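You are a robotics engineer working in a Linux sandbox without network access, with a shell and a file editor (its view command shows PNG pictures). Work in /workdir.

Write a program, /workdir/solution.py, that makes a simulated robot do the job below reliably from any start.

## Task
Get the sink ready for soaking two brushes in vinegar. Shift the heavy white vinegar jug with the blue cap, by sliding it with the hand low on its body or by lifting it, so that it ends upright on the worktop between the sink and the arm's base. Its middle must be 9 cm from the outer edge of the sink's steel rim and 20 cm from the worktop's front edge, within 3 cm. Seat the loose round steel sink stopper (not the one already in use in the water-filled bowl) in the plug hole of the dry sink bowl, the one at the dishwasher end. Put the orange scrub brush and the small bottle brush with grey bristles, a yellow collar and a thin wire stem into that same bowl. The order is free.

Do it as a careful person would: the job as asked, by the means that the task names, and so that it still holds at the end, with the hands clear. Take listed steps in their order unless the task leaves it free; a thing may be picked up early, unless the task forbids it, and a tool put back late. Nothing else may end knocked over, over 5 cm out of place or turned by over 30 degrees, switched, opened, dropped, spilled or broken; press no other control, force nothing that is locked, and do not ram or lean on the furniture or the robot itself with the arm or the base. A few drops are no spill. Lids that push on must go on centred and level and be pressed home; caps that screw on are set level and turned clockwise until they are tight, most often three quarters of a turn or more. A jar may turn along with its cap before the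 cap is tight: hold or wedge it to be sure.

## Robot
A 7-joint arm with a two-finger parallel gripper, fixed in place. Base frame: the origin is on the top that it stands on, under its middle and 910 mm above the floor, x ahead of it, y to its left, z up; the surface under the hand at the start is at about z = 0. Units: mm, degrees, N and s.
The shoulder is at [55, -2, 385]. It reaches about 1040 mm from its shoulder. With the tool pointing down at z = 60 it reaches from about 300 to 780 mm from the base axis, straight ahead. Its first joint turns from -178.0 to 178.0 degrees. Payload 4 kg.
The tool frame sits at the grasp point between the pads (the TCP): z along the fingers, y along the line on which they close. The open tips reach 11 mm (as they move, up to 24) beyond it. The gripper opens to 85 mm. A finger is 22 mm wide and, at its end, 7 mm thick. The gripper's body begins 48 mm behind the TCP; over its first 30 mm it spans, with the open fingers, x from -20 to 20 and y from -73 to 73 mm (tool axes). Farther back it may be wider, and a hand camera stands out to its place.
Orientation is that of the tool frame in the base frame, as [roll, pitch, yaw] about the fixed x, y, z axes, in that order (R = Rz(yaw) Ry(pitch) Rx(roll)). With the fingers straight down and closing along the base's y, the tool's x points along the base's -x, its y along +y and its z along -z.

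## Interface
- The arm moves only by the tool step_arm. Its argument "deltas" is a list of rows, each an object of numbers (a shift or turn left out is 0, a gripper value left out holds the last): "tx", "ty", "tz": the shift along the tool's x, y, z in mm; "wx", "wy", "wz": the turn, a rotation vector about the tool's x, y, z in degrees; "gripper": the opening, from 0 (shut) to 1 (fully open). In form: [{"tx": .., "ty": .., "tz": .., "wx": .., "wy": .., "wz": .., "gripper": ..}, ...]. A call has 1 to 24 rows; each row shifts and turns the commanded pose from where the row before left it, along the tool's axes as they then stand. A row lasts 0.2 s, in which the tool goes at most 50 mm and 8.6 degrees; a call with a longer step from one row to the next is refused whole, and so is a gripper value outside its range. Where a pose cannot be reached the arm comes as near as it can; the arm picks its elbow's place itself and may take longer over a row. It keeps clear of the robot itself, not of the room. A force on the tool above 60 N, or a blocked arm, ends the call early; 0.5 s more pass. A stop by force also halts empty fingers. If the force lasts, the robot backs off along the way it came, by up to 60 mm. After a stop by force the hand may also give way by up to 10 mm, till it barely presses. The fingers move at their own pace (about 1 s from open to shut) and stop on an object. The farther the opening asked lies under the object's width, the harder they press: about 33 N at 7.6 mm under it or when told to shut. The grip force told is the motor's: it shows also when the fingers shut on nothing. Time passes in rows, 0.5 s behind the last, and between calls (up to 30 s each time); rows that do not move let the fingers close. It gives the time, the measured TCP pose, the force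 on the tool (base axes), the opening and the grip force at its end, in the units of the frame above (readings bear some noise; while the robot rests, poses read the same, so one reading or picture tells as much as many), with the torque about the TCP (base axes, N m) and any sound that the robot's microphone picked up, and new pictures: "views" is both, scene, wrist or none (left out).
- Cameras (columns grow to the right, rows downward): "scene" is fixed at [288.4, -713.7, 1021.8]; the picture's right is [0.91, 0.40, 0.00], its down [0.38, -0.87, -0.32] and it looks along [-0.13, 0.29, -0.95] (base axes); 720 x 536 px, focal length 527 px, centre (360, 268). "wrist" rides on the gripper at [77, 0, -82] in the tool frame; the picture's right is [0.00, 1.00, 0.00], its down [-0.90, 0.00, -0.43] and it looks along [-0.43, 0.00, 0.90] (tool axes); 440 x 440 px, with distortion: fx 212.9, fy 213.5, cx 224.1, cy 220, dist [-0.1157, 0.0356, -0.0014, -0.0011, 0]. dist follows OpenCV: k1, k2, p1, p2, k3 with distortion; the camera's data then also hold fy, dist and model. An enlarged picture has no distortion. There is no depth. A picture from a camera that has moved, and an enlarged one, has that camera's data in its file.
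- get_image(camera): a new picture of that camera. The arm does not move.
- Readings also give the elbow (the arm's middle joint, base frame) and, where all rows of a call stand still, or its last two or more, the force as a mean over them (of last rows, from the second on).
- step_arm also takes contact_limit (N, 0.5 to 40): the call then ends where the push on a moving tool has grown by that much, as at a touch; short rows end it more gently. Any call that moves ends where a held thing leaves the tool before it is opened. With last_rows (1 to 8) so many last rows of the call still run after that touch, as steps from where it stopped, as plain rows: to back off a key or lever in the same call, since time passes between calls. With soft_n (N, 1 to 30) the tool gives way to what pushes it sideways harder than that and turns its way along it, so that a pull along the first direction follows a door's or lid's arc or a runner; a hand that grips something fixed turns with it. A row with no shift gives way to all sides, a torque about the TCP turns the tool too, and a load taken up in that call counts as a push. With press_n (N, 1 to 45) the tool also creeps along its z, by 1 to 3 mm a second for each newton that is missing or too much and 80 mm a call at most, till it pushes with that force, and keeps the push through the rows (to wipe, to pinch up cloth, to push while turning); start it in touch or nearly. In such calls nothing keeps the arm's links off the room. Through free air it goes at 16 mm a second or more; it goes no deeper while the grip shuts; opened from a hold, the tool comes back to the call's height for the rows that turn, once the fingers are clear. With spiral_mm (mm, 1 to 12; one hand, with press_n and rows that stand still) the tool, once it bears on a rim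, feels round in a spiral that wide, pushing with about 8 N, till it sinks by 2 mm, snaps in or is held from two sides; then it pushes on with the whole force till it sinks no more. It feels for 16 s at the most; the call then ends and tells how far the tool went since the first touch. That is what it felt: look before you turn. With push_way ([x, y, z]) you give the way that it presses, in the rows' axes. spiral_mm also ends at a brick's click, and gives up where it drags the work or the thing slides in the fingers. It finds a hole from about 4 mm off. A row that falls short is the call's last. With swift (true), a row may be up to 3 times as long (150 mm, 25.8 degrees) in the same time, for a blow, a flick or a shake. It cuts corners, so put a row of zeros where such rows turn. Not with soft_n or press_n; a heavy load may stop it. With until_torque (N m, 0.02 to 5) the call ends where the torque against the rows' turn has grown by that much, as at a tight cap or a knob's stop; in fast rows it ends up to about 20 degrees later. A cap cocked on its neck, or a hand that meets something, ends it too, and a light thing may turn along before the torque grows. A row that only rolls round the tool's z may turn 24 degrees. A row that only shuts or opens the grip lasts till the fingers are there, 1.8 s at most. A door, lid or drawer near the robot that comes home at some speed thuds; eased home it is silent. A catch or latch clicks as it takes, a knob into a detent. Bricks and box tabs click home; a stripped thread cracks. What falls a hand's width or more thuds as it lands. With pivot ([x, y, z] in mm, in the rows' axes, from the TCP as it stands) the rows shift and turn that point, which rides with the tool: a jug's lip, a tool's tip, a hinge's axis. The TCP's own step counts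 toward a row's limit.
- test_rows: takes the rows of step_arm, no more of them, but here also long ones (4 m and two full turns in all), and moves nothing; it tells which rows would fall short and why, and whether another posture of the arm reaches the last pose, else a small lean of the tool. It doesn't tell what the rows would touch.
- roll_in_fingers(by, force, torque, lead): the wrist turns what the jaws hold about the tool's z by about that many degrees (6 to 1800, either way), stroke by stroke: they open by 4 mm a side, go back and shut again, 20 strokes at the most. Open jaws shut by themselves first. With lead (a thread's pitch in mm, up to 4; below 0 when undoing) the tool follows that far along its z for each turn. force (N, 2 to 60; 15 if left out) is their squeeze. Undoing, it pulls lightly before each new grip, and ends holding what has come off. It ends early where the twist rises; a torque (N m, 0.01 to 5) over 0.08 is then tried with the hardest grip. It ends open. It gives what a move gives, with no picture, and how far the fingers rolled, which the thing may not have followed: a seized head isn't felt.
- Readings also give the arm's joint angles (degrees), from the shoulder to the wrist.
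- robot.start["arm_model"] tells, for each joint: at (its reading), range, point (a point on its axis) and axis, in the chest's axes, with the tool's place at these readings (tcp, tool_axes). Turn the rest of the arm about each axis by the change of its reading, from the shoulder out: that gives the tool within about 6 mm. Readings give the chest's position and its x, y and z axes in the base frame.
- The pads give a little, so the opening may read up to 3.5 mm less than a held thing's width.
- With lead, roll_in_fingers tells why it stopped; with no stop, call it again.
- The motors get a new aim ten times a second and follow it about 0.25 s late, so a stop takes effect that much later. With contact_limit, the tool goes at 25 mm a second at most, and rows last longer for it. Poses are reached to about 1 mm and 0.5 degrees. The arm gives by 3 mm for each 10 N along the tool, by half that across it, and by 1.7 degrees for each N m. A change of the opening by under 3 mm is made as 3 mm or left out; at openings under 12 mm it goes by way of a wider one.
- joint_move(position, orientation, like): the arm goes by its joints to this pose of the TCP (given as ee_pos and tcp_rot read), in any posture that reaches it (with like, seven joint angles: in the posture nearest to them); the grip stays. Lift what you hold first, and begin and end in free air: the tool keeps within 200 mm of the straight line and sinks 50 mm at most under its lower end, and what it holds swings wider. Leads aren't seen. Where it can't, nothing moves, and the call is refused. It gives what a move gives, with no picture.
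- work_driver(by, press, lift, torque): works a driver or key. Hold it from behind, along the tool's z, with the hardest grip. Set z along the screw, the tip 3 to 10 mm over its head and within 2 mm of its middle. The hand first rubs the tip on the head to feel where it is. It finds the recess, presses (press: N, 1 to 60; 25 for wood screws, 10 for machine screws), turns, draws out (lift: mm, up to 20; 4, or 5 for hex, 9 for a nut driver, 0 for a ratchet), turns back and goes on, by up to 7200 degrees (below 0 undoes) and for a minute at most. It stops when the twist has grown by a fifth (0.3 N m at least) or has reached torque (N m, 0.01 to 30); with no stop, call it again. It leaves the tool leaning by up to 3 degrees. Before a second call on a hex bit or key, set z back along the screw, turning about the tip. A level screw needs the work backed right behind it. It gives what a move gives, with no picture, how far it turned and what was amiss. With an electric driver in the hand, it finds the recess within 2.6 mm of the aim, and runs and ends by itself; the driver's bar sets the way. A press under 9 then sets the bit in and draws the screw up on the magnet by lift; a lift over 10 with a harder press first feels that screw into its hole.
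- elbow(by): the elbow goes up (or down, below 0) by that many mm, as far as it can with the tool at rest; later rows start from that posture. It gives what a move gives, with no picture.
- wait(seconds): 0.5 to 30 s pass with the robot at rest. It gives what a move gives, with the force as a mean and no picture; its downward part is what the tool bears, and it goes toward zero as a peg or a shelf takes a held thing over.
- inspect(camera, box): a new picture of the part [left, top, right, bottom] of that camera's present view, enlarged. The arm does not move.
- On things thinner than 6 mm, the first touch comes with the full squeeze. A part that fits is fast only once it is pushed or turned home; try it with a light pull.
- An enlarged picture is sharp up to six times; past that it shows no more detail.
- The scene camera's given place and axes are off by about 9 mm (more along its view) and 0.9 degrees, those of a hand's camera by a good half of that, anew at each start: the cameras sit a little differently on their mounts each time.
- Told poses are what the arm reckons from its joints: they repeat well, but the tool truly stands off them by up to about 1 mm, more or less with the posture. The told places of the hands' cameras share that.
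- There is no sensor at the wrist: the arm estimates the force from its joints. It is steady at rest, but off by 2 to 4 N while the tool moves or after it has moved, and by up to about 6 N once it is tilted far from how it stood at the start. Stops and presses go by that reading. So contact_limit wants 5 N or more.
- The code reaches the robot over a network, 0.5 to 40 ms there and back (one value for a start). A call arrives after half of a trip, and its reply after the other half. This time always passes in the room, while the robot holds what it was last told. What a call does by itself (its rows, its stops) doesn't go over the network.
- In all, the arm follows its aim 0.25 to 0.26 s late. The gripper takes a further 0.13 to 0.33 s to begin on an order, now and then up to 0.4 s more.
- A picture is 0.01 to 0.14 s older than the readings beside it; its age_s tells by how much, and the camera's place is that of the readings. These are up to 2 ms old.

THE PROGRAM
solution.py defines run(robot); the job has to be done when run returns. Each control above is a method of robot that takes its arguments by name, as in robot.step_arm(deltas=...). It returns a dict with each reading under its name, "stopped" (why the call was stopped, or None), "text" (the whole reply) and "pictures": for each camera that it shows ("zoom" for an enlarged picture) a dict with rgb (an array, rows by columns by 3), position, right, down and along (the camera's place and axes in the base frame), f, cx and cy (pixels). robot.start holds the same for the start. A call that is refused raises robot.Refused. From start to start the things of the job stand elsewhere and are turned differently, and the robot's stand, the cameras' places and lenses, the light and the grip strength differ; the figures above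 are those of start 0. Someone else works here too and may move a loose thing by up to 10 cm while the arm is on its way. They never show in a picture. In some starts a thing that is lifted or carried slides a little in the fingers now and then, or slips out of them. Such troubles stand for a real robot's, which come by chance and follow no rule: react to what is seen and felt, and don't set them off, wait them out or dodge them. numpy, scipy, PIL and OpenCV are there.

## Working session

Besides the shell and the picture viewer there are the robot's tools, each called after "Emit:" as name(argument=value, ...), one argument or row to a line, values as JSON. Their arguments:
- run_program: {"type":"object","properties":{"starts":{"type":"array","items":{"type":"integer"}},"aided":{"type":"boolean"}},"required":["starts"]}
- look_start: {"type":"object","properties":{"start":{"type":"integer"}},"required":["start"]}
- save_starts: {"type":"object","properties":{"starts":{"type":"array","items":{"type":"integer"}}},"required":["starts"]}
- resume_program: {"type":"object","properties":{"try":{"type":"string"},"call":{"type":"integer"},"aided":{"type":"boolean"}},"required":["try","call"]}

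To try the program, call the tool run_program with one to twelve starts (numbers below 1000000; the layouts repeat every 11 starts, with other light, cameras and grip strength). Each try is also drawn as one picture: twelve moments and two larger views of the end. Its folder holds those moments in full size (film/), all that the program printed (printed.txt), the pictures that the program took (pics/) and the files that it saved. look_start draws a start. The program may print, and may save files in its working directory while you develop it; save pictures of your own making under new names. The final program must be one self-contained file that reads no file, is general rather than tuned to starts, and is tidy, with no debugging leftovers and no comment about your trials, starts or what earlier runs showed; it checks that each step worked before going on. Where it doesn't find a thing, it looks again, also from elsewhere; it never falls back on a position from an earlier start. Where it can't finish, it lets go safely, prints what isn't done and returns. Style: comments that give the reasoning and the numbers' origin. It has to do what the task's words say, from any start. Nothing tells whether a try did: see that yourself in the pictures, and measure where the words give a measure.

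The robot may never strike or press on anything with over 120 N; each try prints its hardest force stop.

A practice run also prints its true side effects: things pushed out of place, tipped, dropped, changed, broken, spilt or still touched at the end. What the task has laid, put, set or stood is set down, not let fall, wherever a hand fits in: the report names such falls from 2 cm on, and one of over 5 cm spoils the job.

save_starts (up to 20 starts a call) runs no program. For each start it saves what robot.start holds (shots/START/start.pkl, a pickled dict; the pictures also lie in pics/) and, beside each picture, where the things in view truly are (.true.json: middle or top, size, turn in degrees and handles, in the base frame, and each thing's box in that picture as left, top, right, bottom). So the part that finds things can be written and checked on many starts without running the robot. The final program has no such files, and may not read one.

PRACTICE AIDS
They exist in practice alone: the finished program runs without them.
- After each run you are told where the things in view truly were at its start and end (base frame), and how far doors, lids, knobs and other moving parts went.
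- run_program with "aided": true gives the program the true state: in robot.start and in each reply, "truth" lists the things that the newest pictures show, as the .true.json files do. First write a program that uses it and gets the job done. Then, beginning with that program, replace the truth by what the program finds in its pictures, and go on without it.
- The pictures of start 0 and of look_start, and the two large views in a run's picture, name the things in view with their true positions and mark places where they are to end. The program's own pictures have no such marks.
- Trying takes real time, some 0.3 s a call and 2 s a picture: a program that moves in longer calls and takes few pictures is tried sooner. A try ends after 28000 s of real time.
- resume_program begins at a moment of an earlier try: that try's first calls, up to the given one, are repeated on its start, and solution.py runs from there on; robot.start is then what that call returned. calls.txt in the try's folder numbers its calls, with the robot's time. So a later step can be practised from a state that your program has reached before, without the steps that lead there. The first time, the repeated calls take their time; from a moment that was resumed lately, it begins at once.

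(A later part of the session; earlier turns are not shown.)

Emit:
run_program(
  starts=[147,148,149,150,151,152,153,154,155,156,157,158],
)

```text
start 147: the program ran to its end; ended at 331 s after 158 calls; force stops 0; side effects: none; picture: runs/060_start147/film.png
truly, at the start (base frame, mm): cleaning vinegar jug middle [135.0, -292.0, 157.0], turned 130.0 degrees; sink-side worktop top [293.0, -364.0, 0.0], turned 135.0 degrees; sink stopper middle [194.0, -522.0, 14.0], turned 37.0 degrees; right plug hole top [416.0, -650.0, -176.0], turned 135.0 degrees; bottle brush middle [45.0, -542.0, 15.0], turned 126.0 degrees; right sink bowl top [411.0, -672.0, -159.0], turned 135.0 degrees; scrub brush middle [25.0, -584.0, 27.0], turned 135.0 degrees; vinegar jug cap middle [145.0, -311.0, 309.0], turned 130.0 degrees; big plastic cup middle [280.0, -175.0, 142.0], turned 180.0 degrees; big plastic cup middle [280.0, -175.0, 122.0], turned 112.0 degrees; big plastic cup middle [280.0, -175.0, 103.0], turned 135.0 degrees; pull-down spray head middle [401.0, -726.0, 198.0], slid to -0.0 (shut 0.0, open 60.0); crumpled plastic wrap middle [101.0, -476.0, 19.0]
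truly, at the end (base frame, mm): cleaning vinegar jug middle [280.0, -357.0, 157.0], turned 130.0 degrees; sink stopper middle [417.0, -650.0, -162.0], turned 22.0 degrees; right plug hole top [416.0, -650.0, -176.0], turned 135.0 degrees; bottle brush middle [453.0, -591.0, -146.0], turned 120.0 degrees; right sink bowl top [411.0, -672.0, -159.0], turned 135.0 degrees; scrub brush middle [531.0, -613.0, -149.0], turned -47.0 degrees; vinegar jug cap middle [291.0, -376.0, 309.0], turned 130.0 degrees; big plastic cup middle [280.0, -175.0, 142.0], turned 180.0 degrees; big plastic cup middle [280.0, -175.0, 122.0], turned 112.0 degrees; big plastic cup middle [280.0, -175.0, 103.0], turned 135.0 degrees
truly, parts that move: pull-down spray head slides from 0 (shut) to 60 (open) mm: -0 at the start, -0 to -0 on the way, -0 at the end; soap dispenser pump slides from 0 (shut) to 14 (open) mm: -0 at the start, -0 to -0 on the way, -0 at the end; tap spout turns from 0 (shut) to -75 (open) degrees: 0 at the start, 0 to 0 on the way, 0 at the end; spray bottle trigger turns from 0 (shut) to 20 (open) degrees: -0 at the start, -0 to -0 on the way, -0 at the end
The scrub brush: stopped in row 5: the held thing left the tool; the commanded pose is now the measured one.
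All is in place.

start 148: the program ran to its end; ended at 336 s after 173 calls; force stops 0; side effects: none; picture: runs/060_start148/film.png
truly, at the start (base frame, mm): cleaning vinegar jug middle [146.0, -312.0, 157.0], turned 24.0 degrees; sink-side worktop top [293.0, -364.0, 0.0], turned 135.0 degrees; sink stopper middle [174.0, -543.0, 14.0], turned -38.0 degrees; right plug hole top [416.0, -650.0, -176.0], turned 135.0 degrees; bottle brush middle [45.0, -542.0, 15.0], turned 126.0 degrees; right sink bowl top [411.0, -672.0, -159.0], turned 135.0 degrees; scrub brush middle [25.0, -584.0, 27.0], turned 135.0 degrees; vinegar jug cap middle [125.0, -317.0, 309.0], turned 24.0 degrees; rinse aid cap middle [-36.0, -573.0, 121.0], turned 135.0 degrees; rinse aid bottle middle [-36.0, -573.0, 72.0], turned 135.0 degrees; dish brush middle [11.0, -680.0, 123.0], turned -45.0 degrees; crumpled plastic wrap middle [101.0, -476.0, 19.0]; golf ball middle [8.0, -617.0, 39.0], turned 135.0 degrees; sink caddy middle [-5.0, -610.0, 48.0], turned 135.0 degrees; caddy drip tray middle [-4.0, -608.0, 2.0], turned 135.0 degrees; straw brush middle [33.0, -721.0, 89.0], turned -47.0 degrees
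truly, at the end (base frame, mm): cleaning vinegar jug middle [291.0, -364.0, 157.0], turned 24.0 degrees; sink stopper middle [417.0, -649.0, -162.0], turned -35.0 degrees; right plug hole top [416.0, -650.0, -176.0], turned 135.0 degrees; bottle brush middle [448.0, -618.0, -147.0], turned 136.0 degrees; right sink bowl top [411.0, -672.0, -159.0], turned 135.0 degrees; scrub brush middle [484.0, -563.0, -150.0], turned -46.0 degrees; vinegar jug cap middle [270.0, -369.0, 309.0], turned 24.0 degrees; big plastic cup middle [280.0, -175.0, 142.0], turned 180.0 degrees; big plastic cup middle [280.0, -175.0, 122.0], turned 112.0 degrees; big plastic cup middle [280.0, -175.0, 103.0], turned 135.0 degrees
truly, parts that move: pull-down spray head slides from 0 (shut) to 60 (open) mm: -0 at the start, -0 to -0 on the way, -0 at the end; soap dispenser pump slides from 0 (shut) to 14 (open) mm: -0 at the start, -0 to -0 on the way, -0 at the end; tap heat collar turns from 0 (shut) to 60 (open) degrees: 0 at the start, 0 to 0 on the way, 0 at the end; tap lever turns from 0 (shut) to 40 (open) degrees: 0 at the start, 0 to 0 on the way, 0 at the end; tap spout turns from 0 (shut) to -75 (open) degrees: 0 at the start, 0 to 0 on the way, 0 at the end; spray bottle trigger turns from 0 (shut) to 20 (open) degrees: -0 at the start, -0 to -0 on the way, -0 at the end
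All is in place.

start 149: the program ran to its end; ended at 276 s after 132 calls; force stops 0; side effects: none; picture: runs/060_start149/film.png
truly, at the start (base frame, mm): cleaning vinegar jug middle [148.0, -310.0, 157.0], turned -44.0 degrees; sink-side worktop top [293.0, -364.0, 0.0], turned 135.0 degrees; sink stopper middle [187.0, -531.0, 14.0], turned 81.0 degrees; right plug hole top [416.0, -650.0, -176.0], turned 135.0 degrees; bottle brush middle [45.0, -542.0, 15.0], turned 126.0 degrees; right sink bowl top [411.0, -672.0, -159.0], turned 135.0 degrees; scrub brush middle [25.0, -584.0, 27.0], turned 135.0 degrees; vinegar jug cap middle [135.0, -292.0, 309.0], turned -44.0 degrees; big plastic cup middle [280.0, -175.0, 142.0], turned 180.0 degrees; big plastic cup middle [280.0, -175.0, 122.0], turned 112.0 degrees; big plastic cup middle [280.0, -175.0, 103.0], turned 135.0 degrees; crumpled plastic wrap middle [101.0, -476.0, 19.0]; pull-down spray head middle [401.0, -726.0, 198.0], slid to -0.0 (shut 0.0, open 60.0)
truly, at the end (base frame, mm): cleaning vinegar jug middle [290.0, -379.0, 157.0], turned -43.0 degrees; sink stopper middle [415.0, -650.0, -162.0], turned 81.0 degrees; right plug hole top [416.0, -650.0, -176.0], turned 135.0 degrees; bottle brush middle [419.0, -561.0, -146.0], turned 45.0 degrees; right sink bowl top [411.0, -672.0, -159.0], turned 135.0 degrees; scrub brush middle [531.0, -618.0, -149.0], turned -48.0 degrees; vinegar jug cap middle [277.0, -362.0, 309.0], turned -43.0 degrees; big plastic cup middle [280.0, -175.0, 142.0], turned 180.0 degrees; big plastic cup middle [280.0, -175.0, 122.0], turned 112.0 degrees; big plastic cup middle [280.0, -175.0, 103.0], turned 135.0 degrees
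truly, parts that move: pull-down spray head slides from 0 (shut) to 60 (open) mm: -0 at the start, -0 to -0 on the way, -0 at the end; soap dispenser pump slides from 0 (shut) to 14 (open) mm: -0 at the start, -0 to -0 on the way, -0 at the end; tap heat collar turns from 0 (shut) to 60 (open) degrees: 0 at the start, 0 to 0 on the way, 0 at the end; tap lever turns from 0 (shut) to 40 (open) degrees: 0 at the start, 0 to 0 on the way, 0 at the end; tap spout turns from 0 (shut) to -75 (open) degrees: 0 at the start, 0 to 0 on the way, 0 at the end; spray bottle trigger turns from 0 (shut) to 20 (open) degrees: -0 at the start, -0 to -0 on the way, -0 at the end
All is in place.

start 150: the program ran to its end; ended at 264 s after 127 calls; force stops 0; side effects: none; picture: runs/060_start150/film.png
truly, at the start (base frame, mm): cleaning vinegar jug middle [131.0, -311.0, 157.0], turned 138.0 degrees; sink-side worktop top [293.0, -364.0, 0.0], turned 135.0 degrees; sink stopper middle [139.0, -603.0, 14.0], turned 135.0 degrees; right plug hole top [416.0, -650.0, -176.0], turned 135.0 degrees; bottle brush middle [45.0, -542.0, 15.0], turned 126.0 degrees; right sink bowl top [411.0, -672.0, -159.0], turned 135.0 degrees; scrub brush middle [25.0, -584.0, 27.0], turned 135.0 degrees; vinegar jug cap middle [144.0, -328.0, 309.0], turned 138.0 degrees; big plastic cup middle [280.0, -175.0, 142.0], turned 180.0 degrees; big plastic cup middle [280.0, -175.0, 122.0], turned 112.0 degrees; big plastic cup middle [280.0, -175.0, 103.0], turned 135.0 degrees; crumpled plastic wrap middle [101.0, -476.0, 19.0]; rinse aid cap middle [-36.0, -573.0, 121.0], turned 135.0 degrees; pull-down spray head middle [401.0, -726.0, 198.0], slid to -0.0 (shut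 0.0, open 60.0); dish brush middle [11.0, -680.0, 123.0], turned -45.0 degrees; rinse aid bottle middle [-36.0, -573.0, 72.0], turned 135.0 degrees
truly, at the end (base frame, mm): cleaning vinegar jug middle [279.0, -362.0, 157.0], turned 140.0 degrees; sink stopper middle [417.0, -650.0, -162.0], turned 151.0 degrees; right plug hole top [416.0, -650.0, -176.0], turned 135.0 degrees; bottle brush middle [461.0, -595.0, -146.0], turned 135.0 degrees; right sink bowl top [411.0, -672.0, -159.0], turned 135.0 degrees; scrub brush middle [484.0, -564.0, -150.0], turned -46.0 degrees; vinegar jug cap middle [293.0, -379.0, 309.0], turned 140.0 degrees; big plastic cup middle [280.0, -175.0, 142.0], turned 180.0 degrees; big plastic cup middle [280.0, -175.0, 122.0], turned 112.0 degrees; big plastic cup middle [280.0, -175.0, 103.0], turned 135.0 degrees
truly, parts that move: pull-down spray head slides from 0 (shut) to 60 (open) mm: -0 at the start, -0 to -0 on the way, -0 at the end; soap dispenser pump slides from 0 (shut) to 14 (open) mm: -0 at the start, -0 to -0 on the way, -0 at the end; tap heat collar turns from 0 (shut) to 60 (open) degrees: 0 at the start, 0 to 0 on the way, 0 at the end; tap lever turns from 0 (shut) to 40 (open) degrees: 0 at the start, 0 to 0 on the way, 0 at the end; tap spout turns from 0 (shut) to -75 (open) degrees: 0 at the start, 0 to 0 on the way, 0 at the end; spray bottle trigger turns from 0 (shut) to 20 (open) degrees: -0 at the start, -0 to -0 on the way, -0 at the end
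All is in place.

start 151: the program ran to its end; ended at 258 s after 124 calls; force stops 0; side effects: none; picture: runs/060_start151/film.png
truly, at the start (base frame, mm): cleaning vinegar jug middle [154.0, -299.0, 157.0], turned 133.0 degrees; sink-side worktop top [293.0, -364.0, 0.0], turned 135.0 degrees; sink stopper middle [139.0, -603.0, 14.0], turned 135.0 degrees; right plug hole top [416.0, -650.0, -176.0], turned 135.0 degrees; bottle brush middle [45.0, -542.0, 15.0], turned 126.0 degrees; right sink bowl top [411.0, -672.0, -159.0], turned 135.0 degrees; scrub brush middle [25.0, -584.0, 27.0], turned 135.0 degrees; vinegar jug cap middle [165.0, -318.0, 309.0], turned 133.0 degrees; big plastic cup middle [280.0, -175.0, 142.0], turned 180.0 degrees; big plastic cup middle [280.0, -175.0, 122.0], turned 112.0 degrees; big plastic cup middle [280.0, -175.0, 103.0], turned 135.0 degrees; pull-down spray head middle [401.0, -726.0, 198.0], slid to -0.0 (shut 0.0, open 60.0)
truly, at the end (base frame, mm): cleaning vinegar jug middle [284.0, -364.0, 157.0], turned 134.0 degrees; sink stopper middle [416.0, -651.0, -162.0], turned 150.0 degrees; right plug hole top [416.0, -650.0, -176.0], turned 135.0 degrees; bottle brush middle [446.0, -653.0, -149.0], turned 124.0 degrees; right sink bowl top [411.0, -672.0, -159.0], turned 135.0 degrees; scrub brush middle [486.0, -567.0, -150.0], turned -47.0 degrees; vinegar jug cap middle [296.0, -382.0, 309.0], turned 134.0 degrees; big plastic cup middle [280.0, -175.0, 142.0], turned 180.0 degrees; big plastic cup middle [280.0, -175.0, 122.0], turned 112.0 degrees; big plastic cup middle [280.0, -175.0, 103.0], turned 135.0 degrees
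truly, parts that move: pull-down spray head slides from 0 (shut) to 60 (open) mm: -0 at the start, -0 to -0 on the way, -0 at the end; soap dispenser pump slides from 0 (shut) to 14 (open) mm: -0 at the start, -0 to -0 on the way, -0 at the end; tap spout turns from 0 (shut) to -75 (open) degrees: 0 at the start, 0 to 0 on the way, 0 at the end
All is in place.

start 152: the program ran to its end; ended at 248 s after 125 calls; force stops 0; side effects: none; picture: runs/060_start152/film.png
truly, at the start (base frame, mm): cleaning vinegar jug middle [150.0, -321.0, 157.0], turned -129.0 degrees; sink-side worktop top [293.0, -364.0, 0.0], turned 135.0 degrees; sink stopper middle [194.0, -534.0, 14.0], turned 28.0 degrees; right plug hole top [416.0, -650.0, -176.0], turned 135.0 degrees; bottle brush middle [45.0, -542.0, 15.0], turned 126.0 degrees; right sink bowl top [411.0, -672.0, -159.0], turned 135.0 degrees; scrub brush middle [25.0, -584.0, 27.0], turned 135.0 degrees; vinegar jug cap middle [166.0, -307.0, 309.0], turned -129.0 degrees; big plastic cup middle [280.0, -175.0, 142.0], turned 180.0 degrees; big plastic cup middle [280.0, -175.0, 122.0], turned 112.0 degrees; big plastic cup middle [280.0, -175.0, 103.0], turned 135.0 degrees; crumpled plastic wrap middle [101.0, -476.0, 19.0]; rinse aid cap middle [-36.0, -573.0, 121.0], turned 135.0 degrees; pull-down spray head middle [401.0, -726.0, 198.0], slid to -0.0 (shut 0.0, open 60.0); dish brush middle [11.0, -680.0, 123.0], turned -45.0 degrees; rinse aid bottle middle [-36.0, -573.0, 72.0], turned 135.0 degrees
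truly, at the end (base frame, mm): cleaning vinegar jug middle [275.0, -376.0, 157.0], turned -128.0 degrees; sink stopper middle [416.0, -650.0, -162.0], turned 16.0 degrees; right plug hole top [416.0, -650.0, -176.0], turned 135.0 degrees; bottle brush middle [430.0, -641.0, -149.0], turned 140.0 degrees; right sink bowl top [411.0, -672.0, -159.0], turned 135.0 degrees; scrub brush middle [486.0, -567.0, -150.0], turned -46.0 degrees; vinegar jug cap middle [292.0, -361.0, 309.0], turned -128.0 degrees; big plastic cup middle [280.0, -175.0, 142.0], turned 180.0 degrees; big plastic cup middle [280.0, -175.0, 122.0], turned 112.0 degrees; big plastic cup middle [280.0, -175.0, 103.0], turned 135.0 degrees
truly, parts that move: pull-down spray head slides from 0 (shut) to 60 (open) mm: -0 at the start, -0 to -0 on the way, -0 at the end; soap dispenser pump slides from 0 (shut) to 14 (open) mm: -0 at the start, -0 to -0 on the way, -0 at the end
All is in place.

start 153: the program ran to its end; ended at 378 s after 183 calls; force stops 0; side effects: none; picture: runs/060_start153/film.png
truly, at the start (base frame, mm): cleaning vinegar jug middle [151.0, -314.0, 157.0], turned -146.0 degrees; sink-side worktop top [293.0, -364.0, 0.0], turned 135.0 degrees; sink stopper middle [139.0, -603.0, 14.0], turned 135.0 degrees; right plug hole top [416.0, -650.0, -176.0], turned 135.0 degrees; bottle brush middle [45.0, -542.0, 15.0], turned 126.0 degrees; right sink bowl top [411.0, -672.0, -159.0], turned 135.0 degrees; scrub brush middle [25.0, -584.0, 27.0], turned 135.0 degrees; rinse aid cap middle [-36.0, -573.0, 121.0], turned 135.0 degrees; rinse aid bottle middle [-36.0, -573.0, 72.0], turned 135.0 degrees; vinegar jug cap middle [171.0, -305.0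, 309.0], turned -146.0 degrees; dish brush middle [11.0, -680.0, 123.0], turned -45.0 degrees; spray bottle trigger middle [-278.0, -236.0, 225.0], turned to -0.0 degrees (shut 0.0, open 20.0); golf ball middle [8.0, -617.0, 39.0], turned 135.0 degrees; sink caddy middle [-5.0, -610.0, 48.0], turned 135.0 degrees; crumpled plastic wrap middle [101.0, -476.0, 19.0]; caddy drip tray middle [-4.0, -608.0, 2.0], turned 135.0 degrees
truly, at the end (base frame, mm): cleaning vinegar jug middle [273.0, -371.0, 157.0], turned -145.0 degrees; sink stopper middle [417.0, -651.0, -162.0], turned 154.0 degrees; right plug hole top [416.0, -650.0, -176.0], turned 135.0 degrees; bottle brush middle [452.0, -592.0, -146.0], turned 119.0 degrees; right sink bowl top [411.0, -672.0, -159.0], turned 135.0 degrees; scrub brush middle [532.0, -611.0, -149.0], turned -45.0 degrees; vinegar jug cap middle [293.0, -362.0, 309.0], turned -145.0 degrees; big plastic cup middle [280.0, -175.0, 142.0], turned 180.0 degrees; big plastic cup middle [280.0, -175.0, 122.0], turned 112.0 degrees; big plastic cup middle [280.0, -175.0, 103.0], turned 135.0 degrees
truly, parts that move: spray bottle trigger turns from 0 (shut) to 20 (open) degrees: -0 at the start, -0 to -0 on the way, -0 at the end; pull-down spray head slides from 0 (shut) to 60 (open) mm: -0 at the start, -0 to -0 on the way, -0 at the end; soap dispenser pump slides from 0 (shut) to 14 (open) mm: -0 at the start, -0 to -0 on the way, -0 at the end; tap heat collar turns from 0 (shut) to 60 (open) degrees: 0 at the start, 0 to 0 on the way, 0 at the end; tap lever turns from 0 (shut) to 40 (open) degrees: 0 at the start, 0 to 0 on the way, 0 at the end
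The scrub brush: stopped in row 6: the held thing left the tool; the commanded pose is now the measured one.
The scrub brush: it slipped out of the fingers.
The vinegar jug: it slipped out of the fingers.
All is in place.

start 154: the program ran to its end; ended at 346 s after 177 calls; force stops 0; side effects: none; picture: runs/060_start154/film.png
truly, at the start (base frame, mm): cleaning vinegar jug middle [137.0, -312.0, 157.0], turned -123.0 degrees; sink-side worktop top [293.0, -364.0, 0.0], turned 135.0 degrees; sink stopper middle [139.0, -603.0, 14.0], turned 135.0 degrees; right plug hole top [416.0, -650.0, -176.0], turned 135.0 degrees; bottle brush middle [45.0, -542.0, 15.0], turned 126.0 degrees; right sink bowl top [411.0, -672.0, -159.0], turned 135.0 degrees; scrub brush middle [25.0, -584.0, 27.0], turned 135.0 degrees; vinegar jug cap middle [152.0, -296.0, 309.0], turned -123.0 degrees; big plastic cup middle [280.0, -175.0, 142.0], turned 180.0 degrees; big plastic cup middle [280.0, -175.0, 122.0], turned 112.0 degrees; big plastic cup middle [280.0, -175.0, 103.0], turned 135.0 degrees; crumpled plastic wrap middle [101.0, -476.0, 19.0]; pull-down spray head middle [401.0, -726.0, 198.0], slid to -0.0 (shut 0.0, open 60.0); rinse aid cap middle [-36.0, -573.0, 121.0], turned 135.0 degrees
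truly, at the end (base frame, mm): cleaning vinegar jug middle [268.0, -374.0, 157.0], turned -125.0 degrees; sink stopper middle [417.0, -652.0, -162.0], turned 157.0 degrees; right plug hole top [416.0, -650.0, -176.0], turned 135.0 degrees; bottle brush middle [455.0, -603.0, -146.0], turned 135.0 degrees; right sink bowl top [411.0, -672.0, -159.0], turned 135.0 degrees; scrub brush middle [483.0, -564.0, -150.0], turned -46.0 degrees; vinegar jug cap middle [284.0, -358.0, 309.0], turned -125.0 degrees; big plastic cup middle [280.0, -175.0, 142.0], turned 180.0 degrees; big plastic cup middle [280.0, -175.0, 122.0], turned 112.0 degrees; big plastic cup middle [280.0, -175.0, 103.0], turned 135.0 degrees
truly, parts that move: pull-down spray head slides from 0 (shut) to 60 (open) mm: -0 at the start, -0 to -0 on the way, -0 at the end; soap dispenser pump slides from 0 (shut) to 14 (open) mm: -0 at the start, -0 to -0 on the way, -0 at the end; tap spout turns from 0 (shut) to -75 (open) degrees: 0 at the start, 0 to 0 on the way, 0 at the end; spray bottle trigger turns from 0 (shut) to 20 (open) degrees: -0 at the start, -0 to -0 on the way, -0 at the end
All is in place.

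start 155: the program ran to its end; ended at 288 s after 142 calls; force stops 0; side effects: none; picture: runs/060_start155/film.png
truly, at the start (base frame, mm): cleaning vinegar jug middle [168.0, -270.0, 157.0], turned 136.0 degrees; sink-side worktop top [293.0, -364.0, 0.0], turned 135.0 degrees; sink stopper middle [179.0, -548.0, 14.0], turned -39.0 degrees; right plug hole top [416.0, -650.0, -176.0], turned 135.0 degrees; bottle brush middle [45.0, -542.0, 15.0], turned 126.0 degrees; right sink bowl top [411.0, -672.0, -159.0], turned 135.0 degrees; scrub brush middle [25.0, -584.0, 27.0], turned 135.0 degrees; rinse aid cap middle [-36.0, -573.0, 121.0], turned 135.0 degrees; spray bottle trigger middle [-278.0, -236.0, 225.0], turned to -0.0 degrees (shut 0.0, open 20.0); vinegar jug cap middle [180.0, -288.0, 309.0], turned 136.0 degrees; rinse aid bottle middle [-36.0, -573.0, 72.0], turned 135.0 degrees; dish brush middle [11.0, -680.0, 123.0], turned -45.0 degrees; spray bottle middle [-304.0, -262.0, 135.0], turned -135.0 degrees; golf ball middle [8.0, -617.0, 39.0], turned 135.0 degrees; sink caddy middle [-5.0, -610.0, 48.0], turned 135.0 degrees; crumpled plastic wrap middle [101.0, -476.0, 19.0]
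truly, at the end (base frame, mm): cleaning vinegar jug middle [280.0, -362.0, 157.0], turned 129.0 degrees; sink stopper middle [416.0, -649.0, -162.0], turned -9.0 degrees; right plug hole top [416.0, -650.0, -176.0], turned 135.0 degrees; bottle brush middle [456.0, -585.0, -146.0], turned 132.0 degrees; right sink bowl top [411.0, -672.0, -159.0], turned 135.0 degrees; scrub brush middle [486.0, -568.0, -150.0], turned -46.0 degrees; vinegar jug cap middle [290.0, -381.0, 309.0], turned 129.0 degrees; big plastic cup middle [280.0, -175.0, 142.0], turned 180.0 degrees; big plastic cup middle [280.0, -175.0, 122.0], turned 112.0 degrees; big plastic cup middle [280.0, -175.0, 103.0], turned 135.0 degrees
truly, parts that move: spray bottle trigger turns from 0 (shut) to 20 (open) degrees: -0 at the start, -0 to -0 on the way, -0 at the end; pull-down spray head slides from 0 (shut) to 60 (open) mm: -0 at the start, -0 to -0 on the way, -0 at the end; soap dispenser pump slides from 0 (shut) to 14 (open) mm: -0 at the start, -0 to -0 on the way, -0 at the end; tap heat collar turns from 0 (shut) to 60 (open) degrees: 0 at the start, 0 to 0 on the way, 0 at the end
All is in place.

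start 156: the program ran to its end; ended at 268 s after 127 calls; force stops 0; side effects: none; picture: runs/060_start156/film.png
truly, at the start (base frame, mm): cleaning vinegar jug middle [168.0, -270.0, 157.0], turned 136.0 degrees; sink-side worktop top [293.0, -364.0, 0.0], turned 135.0 degrees; sink stopper middle [201.0, -530.0, 14.0], turned -153.0 degrees; right plug hole top [416.0, -650.0, -176.0], turned 135.0 degrees; bottle brush middle [45.0, -542.0, 15.0], turned 126.0 degrees; right sink bowl top [411.0, -672.0, -159.0], turned 135.0 degrees; scrub brush middle [25.0, -584.0, 27.0], turned 135.0 degrees; vinegar jug cap middle [180.0, -288.0, 309.0], turned 136.0 degrees; pull-down spray head middle [401.0, -726.0, 198.0], slid to -0.0 (shut 0.0, open 60.0); crumpled plastic wrap middle [101.0, -476.0, 19.0]; dish brush middle [11.0, -680.0, 123.0], turned -45.0 degrees; rinse aid cap middle [-36.0, -573.0, 121.0], turned 135.0 degrees; spout brush middle [69.0, -731.0, 106.0], turned -47.0 degrees; straw brush middle [33.0, -721.0, 89.0], turned -47.0 degrees; soap dispenser pump middle [134.0, -738.0, 62.0], slid to -0.0 (shut 0.0, open 14.0); rinse aid bottle middle [-36.0, -573.0, 72.0], turned 135.0 degrees
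truly, at the end (base frame, mm): cleaning vinegar jug middle [281.0, -361.0, 157.0], turned 137.0 degrees; sink stopper middle [416.0, -649.0, -162.0], turned -169.0 degrees; right plug hole top [416.0, -650.0, -176.0], turned 135.0 degrees; bottle brush middle [451.0, -591.0, -146.0], turned 118.0 degrees; right sink bowl top [411.0, -672.0, -159.0], turned 135.0 degrees; scrub brush middle [532.0, -617.0, -149.0], turned -47.0 degrees; vinegar jug cap middle [294.0, -379.0, 309.0], turned 137.0 degrees; big plastic cup middle [280.0, -175.0, 142.0], turned 180.0 degrees; big plastic cup middle [280.0, -175.0, 122.0], turned 112.0 degrees; big plastic cup middle [280.0, -175.0, 103.0], turned 135.0 degrees
truly, parts that move: pull-down spray head slides from 0 (shut) to 60 (open) mm: -0 at the start, -0 to -0 on the way, -0 at the end; soap dispenser pump slides from 0 (shut) to 14 (open) mm: -0 at the start, -0 to -0 on the way, -0 at the end; tap heat collar turns from 0 (shut) to 60 (open) degrees: 0 at the start, 0 to 0 on the way, 0 at the end; tap lever turns from 0 (shut) to 40 (open) degrees: 0 at the start, 0 to 0 on the way, 0 at the end
All is in place.

start 157: the program ran to its end; ended at 249 s after 123 calls; force stops 0; side effects: none; picture: runs/060_start157/film.png
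truly, at the start (base frame, mm): cleaning vinegar jug middle [169.0, -321.0, 157.0], turned 31.0 degrees; sink-side worktop top [293.0, -364.0, 0.0], turned 135.0 degrees; sink stopper middle [139.0, -603.0, 14.0], turned 135.0 degrees; right plug hole top [416.0, -650.0, -176.0], turned 135.0 degrees; bottle brush middle [45.0, -542.0, 15.0], turned 126.0 degrees; right sink bowl top [411.0, -672.0, -159.0], turned 135.0 degrees; scrub brush middle [25.0, -584.0, 27.0], turned 135.0 degrees; rinse aid cap middle [-36.0, -573.0, 121.0], turned 135.0 degrees; vinegar jug cap middle [149.0, -328.0, 309.0], turned 31.0 degrees; rinse aid bottle middle [-36.0, -573.0, 72.0], turned 135.0 degrees; dish brush middle [11.0, -680.0, 123.0], turned -45.0 degrees; golf ball middle [8.0, -617.0, 39.0], turned 135.0 degrees; spray bottle trigger middle [-278.0, -236.0, 225.0], turned to -0.0 degrees (shut 0.0, open 20.0); crumpled plastic wrap middle [101.0, -476.0, 19.0]; sink caddy middle [-5.0, -610.0, 48.0], turned 135.0 degrees; caddy drip tray middle [-4.0, -608.0, 2.0], turned 135.0 degrees
truly, at the end (base frame, mm): cleaning vinegar jug middle [292.0, -365.0, 157.0], turned 30.0 degrees; sink stopper middle [417.0, -650.0, -162.0], turned 150.0 degrees; right plug hole top [416.0, -650.0, -176.0], turned 135.0 degrees; bottle brush middle [447.0, -652.0, -149.0], turned 124.0 degrees; right sink bowl top [411.0, -672.0, -159.0], turned 135.0 degrees; scrub brush middle [485.0, -567.0, -150.0], turned -46.0 degrees; vinegar jug cap middle [271.0, -373.0, 309.0], turned 30.0 degrees; big plastic cup middle [280.0, -175.0, 142.0], turned 180.0 degrees; big plastic cup middle [280.0, -175.0, 122.0], turned 112.0 degrees; big plastic cup middle [280.0, -175.0, 103.0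], turned 135.0 degrees
truly, parts that move: spray bottle trigger turns from 0 (shut) to 20 (open) degrees: -0 at the start, -0 to -0 on the way, -0 at the end; pull-down spray head slides from 0 (shut) to 60 (open) mm: -0 at the start, -0 to -0 on the way, -0 at the end; soap dispenser pump slides from 0 (shut) to 14 (open) mm: -0 at the start, -0 to -0 on the way, -0 at the end; tap heat collar turns from 0 (shut) to 60 (open) degrees: 0 at the start, 0 to 0 on the way, 0 at the end; tap lever turns from 0 (shut) to 40 (open) degrees: 0 at the start, 0 to 0 on the way, 0 at the end; tap spout turns from 0 (shut) to -75 (open) degrees: 0 at the start, 0 to 0 on the way, 0 at the end
All is in place.

start 158: the program ran to its end; ended at 270 s after 125 calls; force stops 0; side effects: none; picture: runs/060_start158/film.png
truly, at the start (base frame, mm): cleaning vinegar jug middle [135.0, -292.0, 157.0], turned 130.0 degrees; sink-side worktop top [293.0, -364.0, 0.0], turned 135.0 degrees; sink stopper middle [194.0, -522.0, 14.0], turned 37.0 degrees; right plug hole top [416.0, -650.0, -176.0], turned 135.0 degrees; bottle brush middle [45.0, -542.0, 15.0], turned 126.0 degrees; right sink bowl top [411.0, -672.0, -159.0], turned 135.0 degrees; scrub brush middle [25.0, -584.0, 27.0], turned 135.0 degrees; vinegar jug cap middle [145.0, -311.0, 309.0], turned 130.0 degrees; rinse aid cap middle [-36.0, -573.0, 121.0], turned 135.0 degrees; rinse aid bottle middle [-36.0, -573.0, 72.0], turned 135.0 degrees; dish brush middle [11.0, -680.0, 123.0], turned -45.0 degrees; crumpled plastic wrap middle [101.0, -476.0, 19.0]; golf ball middle [8.0, -617.0, 39.0], turned 135.0 degrees; sink caddy middle [-5.0, -610.0, 48.0], turned 135.0 degrees;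 caddy drip tray middle [-4.0, -608.0, 2.0], turned 135.0 degrees; straw brush middle [33.0, -721.0, 89.0], turned -47.0 degrees
truly, at the end (base frame, mm): cleaning vinegar jug middle [280.0, -360.0, 157.0], turned 130.0 degrees; sink stopper middle [416.0, -650.0, -162.0], turned 20.0 degrees; right plug hole top [416.0, -650.0, -176.0], turned 135.0 degrees; bottle brush middle [435.0, -645.0, -149.0], turned 126.0 degrees; right sink bowl top [411.0, -672.0, -159.0], turned 135.0 degrees; scrub brush middle [487.0, -568.0, -150.0], turned -47.0 degrees; vinegar jug cap middle [291.0, -379.0, 309.0], turned 130.0 degrees; big plastic cup middle [280.0, -175.0, 142.0], turned 180.0 degrees; big plastic cup middle [280.0, -175.0, 122.0], turned 112.0 degrees; big plastic cup middle [280.0, -175.0, 103.0], turned 135.0 degrees
truly, parts that move: pull-down spray head slides from 0 (shut) to 60 (open) mm: -0 at the start, -0 to -0 on the way, -0 at the end; soap dispenser pump slides from 0 (shut) to 14 (open) mm: -0 at the start, -0 to -0 on the way, -0 at the end; tap heat collar turns from 0 (shut) to 60 (open) degrees: 0 at the start, 0 to 0 on the way, 0 at the end; tap lever turns from 0 (shut) to 40 (open) degrees: 0 at the start, 0 to 0 on the way, 0 at the end; tap spout turns from 0 (shut) to -75 (open) degrees: 0 at the start, 0 to 0 on the way, 0 at the end; spray bottle trigger turns from 0 (shut) to 20 (open) degrees: -0 at the start, -0 to -0 on the way, -0 at the end
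All is in place.
```

```bash
cd /workdir && md5sum solution.py && wc -l solution.py && python3 -c "import ast;ast.parse(open('solution.py').read());print('ok')" && grep -n "open(\|truth\|pickle\|imwrite\|\.save(" solution.py; ls; ls -d */ | head -50
```

```text
d179e9d316e4bb89d4600d35b280f180  solution.py
1275 solution.py
ok
build.sh
dev
mont.py
pics
runs
shots
solution.py
src
src_bak1
src_bak2
src_bak3
src_bak4
start0
tab.py
dev/
pics/
runs/
shots/
src/
src_bak1/
src_bak2/
src_bak3/
src_bak4/
start0/
```

```bash
cd /workdir && find . -maxdepth 3 -type d -path '*060*' | head -40
```

```text
./runs/060_start158
./runs/060_start158/film
./runs/060_start158/pics
./runs/060_start157
./runs/060_start157/film
./runs/060_start157/pics
./runs/060_start147
./runs/060_start147/film
./runs/060_start147/pics
./runs/060_start149
./runs/060_start149/film
./runs/060_start149/pics
./runs/060_start148
./runs/060_start148/film
./runs/060_start148/pics
./runs/060_start153
./runs/060_start153/film
./runs/060_start153/pics
./runs/060_start156
./runs/060_start156/film
./runs/060_start156/pics
./runs/060_start152
./runs/060_start152/film
./runs/060_start152/pics
./runs/060_start150
./runs/060_start150/film
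./runs/060_start150/pics
./runs/060_start151
./runs/060_start151/film
./runs/060_start151/pics
./runs/060_start155
./runs/060_start155/film
./runs/060_start155/pics
./runs/060_start154
./runs/060_start154/film
./runs/060_start154/pics
```

```bash
cd /workdir && for s in 147 148 149 150 151 152 153 154 155 156 157 158; do echo "== $s: $(wc -l < runs/060_start$s/calls.txt) calls"; cat runs/060_start$s/printed.txt; done; ls runs/060_start148; head -5 runs/060_start148/calls.txt | cut -c1-300
```

```text
== 147: 158 calls
The scrub brush: stopped in row 5: the held thing left the tool; the commanded pose is now the measured one.
All is in place.
== 148: 173 calls
All is in place.
== 149: 132 calls
All is in place.
== 150: 127 calls
All is in place.
== 151: 124 calls
All is in place.
== 152: 125 calls
All is in place.
== 153: 183 calls
The scrub brush: stopped in row 6: the held thing left the tool; the commanded pose is now the measured one.
The scrub brush: it slipped out of the fingers.
The vinegar jug: it slipped out of the fingers.
All is in place.
== 154: 177 calls
All is in place.
== 155: 142 calls
All is in place.
== 156: 127 calls
All is in place.
== 157: 123 calls
All is in place.
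== 158: 125 calls
All is in place.
calls.txt
film
film.png
pics
printed.txt
solution.py
1 1.7 s joint_move
2 3.0 s joint_move
3 8.3 s joint_move
4 10.6 s joint_move
5 10.6 s inspect
```

```bash
cd /workdir && grep -n "^def \|^class \|    def " solution.py
```

```text
25:class Trouble(Exception):
29:def unit(vector):
33:def flat(point):
37:def heading(degrees):
41:def bearing(vector):
45:def wrap(degrees):
49:def turn(axis, degrees):
53:def turn_between(a, b):
58:def hand(facing, lean=0.0, tip=0.0):
69:class Chain:
72:    def __init__(self, start):
85:    def forward(self, joints):
95:    def reaches(self, pos, rot):
99:    def posture(self, pos, rot, swing=0.0):
117:    def nearby(self, pos, joints):
119:        def miss(guess):
127:class Arm:
130:    def __init__(self, robot):
135:    def _note(self, reply):
143:    def line(self, pos, rot=None, step=25.0, **options):
158:    def by_joints(self, goal, pose=None):
175:    def grip(self, opening):
178:    def rise_to(self, hub):
194:    def unfold(self, hub):
212:def box_gap(points, low, high):
218:class Room:
231:    def __init__(self, hole, along):
235:    def point(self, ahead, aside, z=0.0):
238:    def local(self, points):
241:    def inside_bowl(self, points):
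245:    def surface(self, point):
248:    def gaps(self, points):
262:    def clutter_gaps(self, points):
267:class Pilot:
274:    def __init__(self, arm, room):
279:    def hand_balls(self, pos, rot, opening, tips=True):
287:    def hand_gaps(self, pos, rot, opening, tips=True):
292:    def link_gap(self, joints):
299:    def posture(self, pos, rot, swings=(0.0, 20.0, -20.0, 35.0, -35.0)):
311:    def is_free(self, pos, rot):
314:    def shortfall(self, stations):
325:    def detours(self, pos, rot):
337:    def route(self, pos, rot):
351:    def draw_back(self):
358:    def go(self, pos, rot):
368:class View:
372:    def __init__(self, picture, mount=np.zeros(6)):
379:    def remount(self, mount):
383:    def pixel(self, points):
387:    def ray(self, pixels):
391:    def at_height(self, pixels, z):
395:    def sample(self, points, image=None):
400:    def sees(self, points):
407:def level_grid(centre, half, pitch, facing=0.0):
413:class Eye:
416:    def __init__(self, arm):
425:    def pose_for(self, point, distance, rot):
430:    def look(self, point=None, span=None):
444:def grey(rgb):
448:def blur(image, sigma):
452:def speckle(view, grid):
458:def peak_offset(scores, row, column):
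460:    def vertex(before, top, after):
465:def speckle_matches(views, centre, reach):
495:def fit_mount(views, centre):
497:    def disagreement(mount):
513:class Plan:
516:    def __init__(self, view, centre, half):
522:    def point(self, column, row):
525:    def colours(self):
529:    def blobs(self, mask, least):
536:def long_axis(points):
543:def fan(view, image, centre, ways, along, across):
550:def edge_slopes(plan):
557:def find_rings(view, near, reach, bands, least):
584:def centre_rings(view, centre, inner, outer):
605:def see_flange(view, near, reach):
612:def see_open_hole(view, near, reach):
619:def see_underside(view, near, reach):
634:def see_stopper(view, near, reach):
642:def see_scrub_brush(view, near, reach):
662:def see_bottle_brush(view, near, reach):
689:def see_jug(view, near, reach):
713:def crossing(sights):
719:def edge_bearing(view, centre):
723:    def straightness(way):
734:def worktop_end(views, start, way):
755:def has_room_for_jug(views, start, end):
764:class Thing(NamedTuple):
805:def tcp_for(thing, point, way, rot):
813:def run_in(thing, rot):
821:class Job:
822:    def __init__(self, robot):
833:    def find_sink(self):
853:    def survey(self):
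893:    def view_of(self, point, distance, span, side=0):
904:    def search(self, thing):
928:    def level(self, thing, point):
933:    def note(self, thing, point):
938:    def take_aim(self, thing, point, way, rot):
969:    def fits(self, thing, point, way, rot):
980:    def grips(self, thing, point, way):
982:        def cost(twist, lean, tip):
996:    def plan(self, thing, point, way, places):
1020:    def places_for(self, thing, point, way):
1030:    def free_places(self, brush):
1059:    def feel_down(self, pos, way_down, beyond, limit=6.0):
1068:    def set_down(self, pos, beyond, limit):
1073:    def holds(self, thing):
1076:    def back_off(self):
1079:    def release(self, thing):
1084:    def grasp(self, thing, point, way, rot):
1114:    def carry(self, thing, point, way, rot, place, place_rot):
1140:    def put_back(self, pos, rot):
1150:    def shift_jug(self, cap, handle, stops):
1171:    def put_jug_aside(self, thing, point, way):
1187:    def turn_over(self, point, way):
1207:    def stopper_is_seated(self):
1224:    def attend_to(self, thing, may_move):
1250:    def finish(self, thing):
1261:def jug_middle(cap, handle):
1266:def run(robot):
```

```bash
cd /workdir && sed -n 1055,1275p solution.py
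```

```text
        return places

    # ---- Handling

    def feel_down(self, pos, way_down, beyond, limit=6.0):
        """Goes to `pos` and up to `beyond` it, slowly at the end, till it touches. Returns how far short it ended."""
        arm = self.arm
        if arm.line(pos - 20.0 * way_down, contact_limit=limit + 4.0):
            arm.line(pos + beyond * way_down, step=2.5, contact_limit=limit)
        if arm.dropped:
            raise Trouble("it slipped out of the fingers")
        return (pos - arm.pos) @ way_down

    def set_down(self, pos, beyond, limit):
        """Lowers the load till it is borne. The force is only an estimate, so an early touch is felt for twice."""
        short = self.feel_down(pos, -UP, beyond, limit)
        return short if short < 10.0 else self.feel_down(pos, -UP, beyond, limit)

    def holds(self, thing):
        return not self.arm.dropped and self.arm.opening > thing.width - 8.0

    def back_off(self):
        self.arm.line(self.arm.pos - HOVER * self.arm.rot[:, 2])

    def release(self, thing):
        self.pilot.load = []
        self.arm.grip(thing.gape)
        self.back_off()

    def grasp(self, thing, point, way, rot):
        """Takes a last aim, comes down and shuts the fingers. Returns the thing's point and bearing."""
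        arm = self.arm
        arm.grip(thing.gape)
        point, seen_way = self.take_aim(thing, point, way, rot)
        if thing in (SCRUB_BRUSH, BOTTLE_BRUSH):
            if abs(wrap(seen_way - way)) > 15.0:
                raise Trouble("it lies otherwise than it was seen")
            rot, way = turn(UP, wrap(seen_way - way)) @ rot, seen_way
        # After a miss the fingers come down a little to one side, then to the other.
        aside = (0, 1, -1)[len(self.misses[thing.name]) % 3] * min(4.0, (thing.gape - thing.width) / 3)
        pos = tcp_for(thing, point, way, rot) + aside * rot[:, 1]
        landing = pos - run_in(thing, rot)
        if (arm.line(landing - 80.0 * rot[:, 2], rot, contact_limit=10.0)
                and self.feel_down(landing, rot[:, 2], thing.probe) < thing.leeway):
            if thing is UPTURNED:
                arm.line(arm.pos + run_in(thing, rot), step=3.0, contact_limit=8.0)
            arm.grip(0.0)
            for _ in range(3):
                # Too wide a reading: a finger has slid past a lip or wire, and pinches that as well.
                if arm.opening > thing.width + 1.2:
                    arm.grip(thing.gape)
                    arm.line(arm.pos - 2.5 * rot[:, 2])
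                    arm.grip(0.0)
            if self.holds(thing) and 2.0 < arm.opening < thing.width + 3.0:
                return point + flat(arm.pos - pos), seen_way  # fingers that skid as they land take it along
        self.misses[thing.name].append(rot)
        self.release(thing)
        raise Trouble("the fingers did not get round it")

    def carry(self, thing, point, way, rot, place, place_rot):
        """Grips the thing with the tool turned as `rot`, and sets it down with its point at `place`."""
        arm, pilot = self.arm, self.pilot
        point, way = self.grasp(thing, point, way, rot)
        picked = arm.pos, arm.rot
        pilot.load = [(*(point + along * heading(way) - arm.pos) @ arm.rot, radius) for along, radius in thing.body]
        pos = place - place_rot @ ((point - arm.pos) @ arm.rot * [1, 0, 1])  # the pads have centred it
        self.unsettled.add(thing.name)
        try:
            if not (arm.line(arm.pos - 90.0 * arm.rot[:, 2], step=12.0) and self.holds(thing)):
                raise Trouble(arm.stopped or "it slipped out of the fingers")
            pilot.go(pos - HOVER * place_rot[:, 2], place_rot)
            # The last stretch is straight down, so that nothing is dragged over the steel.
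            arm.line(pos + 45.0 * UP, contact_limit=10.0)
            if arm.stopped or self.set_down(pos, 12.0, 10.0 if thing is STOPPER else 6.0) > 40.0:
                raise Trouble(arm.stopped)
            if self.holds(thing):
                self.unsettled.remove(thing.name)
        except Trouble:
            if self.holds(thing):
                self.put_back(*picked)
            raise
        finally:
            self.note(thing, arm.pos)
            self.release(thing)

    def put_back(self, pos, rot):
        """Sets the load down where it was taken from, which is known to be free; or else on what is beneath it."""
        self.back_off()
        try:
            self.pilot.go(pos - 90.0 * rot[:, 2], rot)
            self.feel_down(pos, rot[:, 2], 3.0)
        except Trouble:
            if not self.arm.dropped:
                self.arm.line(flat(self.arm.pos) + self.room.surface(self.arm.pos) * UP, contact_limit=8.0)

    def shift_jug(self, cap, handle, stops):
        """Takes the jug's middle through these points and sets it down at the last."""
        arm = self.arm
        # With the pads toward and away from the handle, the handle's weight cannot swing the jug.
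        way = min((handle + 90, handle - 90), key=lambda facing: abs(wrap(facing - bearing(cap))))
        cap, _ = self.grasp(JUG, cap, way, hand(way))  # the handle was seen better from straight above
        held = arm.pos - flat(jug_middle(cap, handle))
        self.unsettled.add(JUG.name)
        try:
            # The arm gives 3 mm under it. Lifted by 25 mm it is well clear, yet stays on its feet if it slips.
            moving = arm.line(arm.pos + 28.0 * UP, step=5.0)
            for stop in stops:
                moving = moving and arm.line(flat(stop) + held + 26.0 * UP, contact_limit=12.0)
            if not self.holds(JUG):
                raise Trouble("it slipped out of the fingers")
            self.set_down(flat(arm.pos) + held[2] * UP, 4.0, 14.0)
            self.unsettled.remove(JUG.name)
        finally:
            self.note(JUG, arm.pos)
            self.release(JUG)

    def put_jug_aside(self, thing, point, way):
        """Moves the jug round the arm's base to a bare spot that lets the arm get at the thing."""
        cap, handle = self.search(JUG)
        middle = flat(jug_middle(cap, handle))
        for swing in (-30, -42, 30, 42):
            spot = turn(UP, swing) @ middle
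            self.note(JUG, spot)
            helps = any(self.grips(thing, point, way))
            self.note(JUG, cap)
            looks = (self.view_of(spot, 460.0, 380.0, side) for side in (0, 1, -1) if helps)
            views = list(itertools.islice(filter(None, looks), 2))
            if len(views) == 2 and has_room_for_jug(views, middle, spot):
                self.jug_trail.insert(0, middle)
                return self.shift_jug(cap, handle, [spot])
        raise Trouble("it lies out of the hand's reach")

    def turn_over(self, point, way):
        """Puts the stopper, which lies upturned on the bare spot, the right way up.

        A fingertip on its far side first tilts it by 22 degrees. It is then gripped with a lean of 33
        degrees, and set down with the hand rolled half round and leaning by 50. So it stands on edge,
        15 degrees past the upright, and tips onto its underside when it is let go.
        """
        _, twist, lean, _ = next(self.grips(UPTURNED, point, way))
        rot = hand(way + twist, lean)
        # The shut fingers' lower corner lands halfway between the boss and the rim.
        poke = point + 30.0 * heading(way + twist) - 10.0 * UP + rot @ [11.0, 0.0, -24.0]
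        self.arm.grip(0.0)
        self.pilot.go(poke + 100.0 * UP, rot)
        self.feel_down(poke, -UP, 6.0)
        self.arm.line(self.arm.pos + 60.0 * UP, step=8.0)
        rolled = hand(self.room.along - 90.0, 50) @ turn([0, 0, 1], 180.0)
        self.carry(UPTURNED, point, way, rot, self.bare_spot + 42.0 * UP, rolled)

    # ---- The steps

    def stopper_is_seated(self):
        """Compares its rim with the flange in one view from above, which is good to half a millimetre.

        It has 3 mm of play in its seat. Any farther off, it catches on the lip and hangs askew, and the
        hand hardly feels that, since the knob pivots between the pads.
        """
        hole = self.room.hole
        view = self.view_of(hole, 320.0, 190.0)
        flange = view and see_flange(view, hole, 20.0)
        rim = flange and see_stopper(view, hole - 2.0 * UP, 20.0)
        if not rim or see_underside(view, hole, 20.0):
            return False
        off = flat(rim[0] - flange[0])
        # The aim is mended by half of that, 3 mm at most; tipping on the lip accounts for the rest.
        self.room.hole = hole - off * 3.0 / max(np.linalg.norm(off), 6.0)
        return np.linalg.norm(off) < 2.0

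    def attend_to(self, thing, may_move):
        """Looks whether the thing is where it belongs, and says so; if it is not, has one go at it."""
        settled = not (may_move and thing.name in self.unsettled)
        if thing is STOPPER and settled and self.stopper_is_seated():
            return True
        point, way = self.search(thing)
        if thing is JUG and settled and np.linalg.norm(flat(jug_middle(point, way) - self.jug_goal)) < 12.0:
            return True
        in_bowl = self.room.surface(point) < 0
        if thing in (SCRUB_BRUSH, BOTTLE_BRUSH) and settled and in_bowl:
            return True
        if not may_move:
            return False
        if thing is STOPPER and see_underside(self.eye.look(point, thing.span), point, 20.0):
            thing, point = UPTURNED, flat(point) + self.level(UPTURNED, point) * UP
        if thing is JUG:
            self.shift_jug(point, way, self.jug_trail + [self.jug_goal])
            self.jug_trail = []
        elif not any(self.grips(thing, point, way)):
            self.put_jug_aside(thing, point, way)
        elif thing is UPTURNED and np.linalg.norm(flat(point - self.bare_spot)) < 60.0:
            self.turn_over(point, way)
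        else:
            self.carry(thing, point, way, *self.plan(thing, point, way, self.places_for(thing, point, way)))
        return False

    def finish(self, thing):
        """Has goes at the thing till it is seen in place. Each go ends with the fingers open and empty."""
        for left in range(ATTEMPTS, -1, -1):
            try:
                if self.attend_to(thing, may_move=left > 0):
                    return True
            except (Trouble, self.arm.robot.Refused) as trouble:
                print(f"The {thing.name}: {trouble}.")
        return False


def jug_middle(cap, handle):
    """The body's middle is under the cap and the outline's 22 mm toward the handle; halfway serves for both."""
    return cap + 11.0 * heading(handle)


def run(robot):
    job = Job(robot)
    try:
        job.survey()
    except (Trouble, robot.Refused) as trouble:
        print(f"Nothing is done: {trouble}.")
        return
    # The stopper goes in while the hole is free. The jug comes last: at its goal it is in the forearm's way.
    undone = [thing.name for thing in (STOPPER, SCRUB_BRUSH, BOTTLE_BRUSH, JUG) if not job.finish(thing)]
    print(f"Not in place: {', '.join(undone)}." if undone else "All is in place.")
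```

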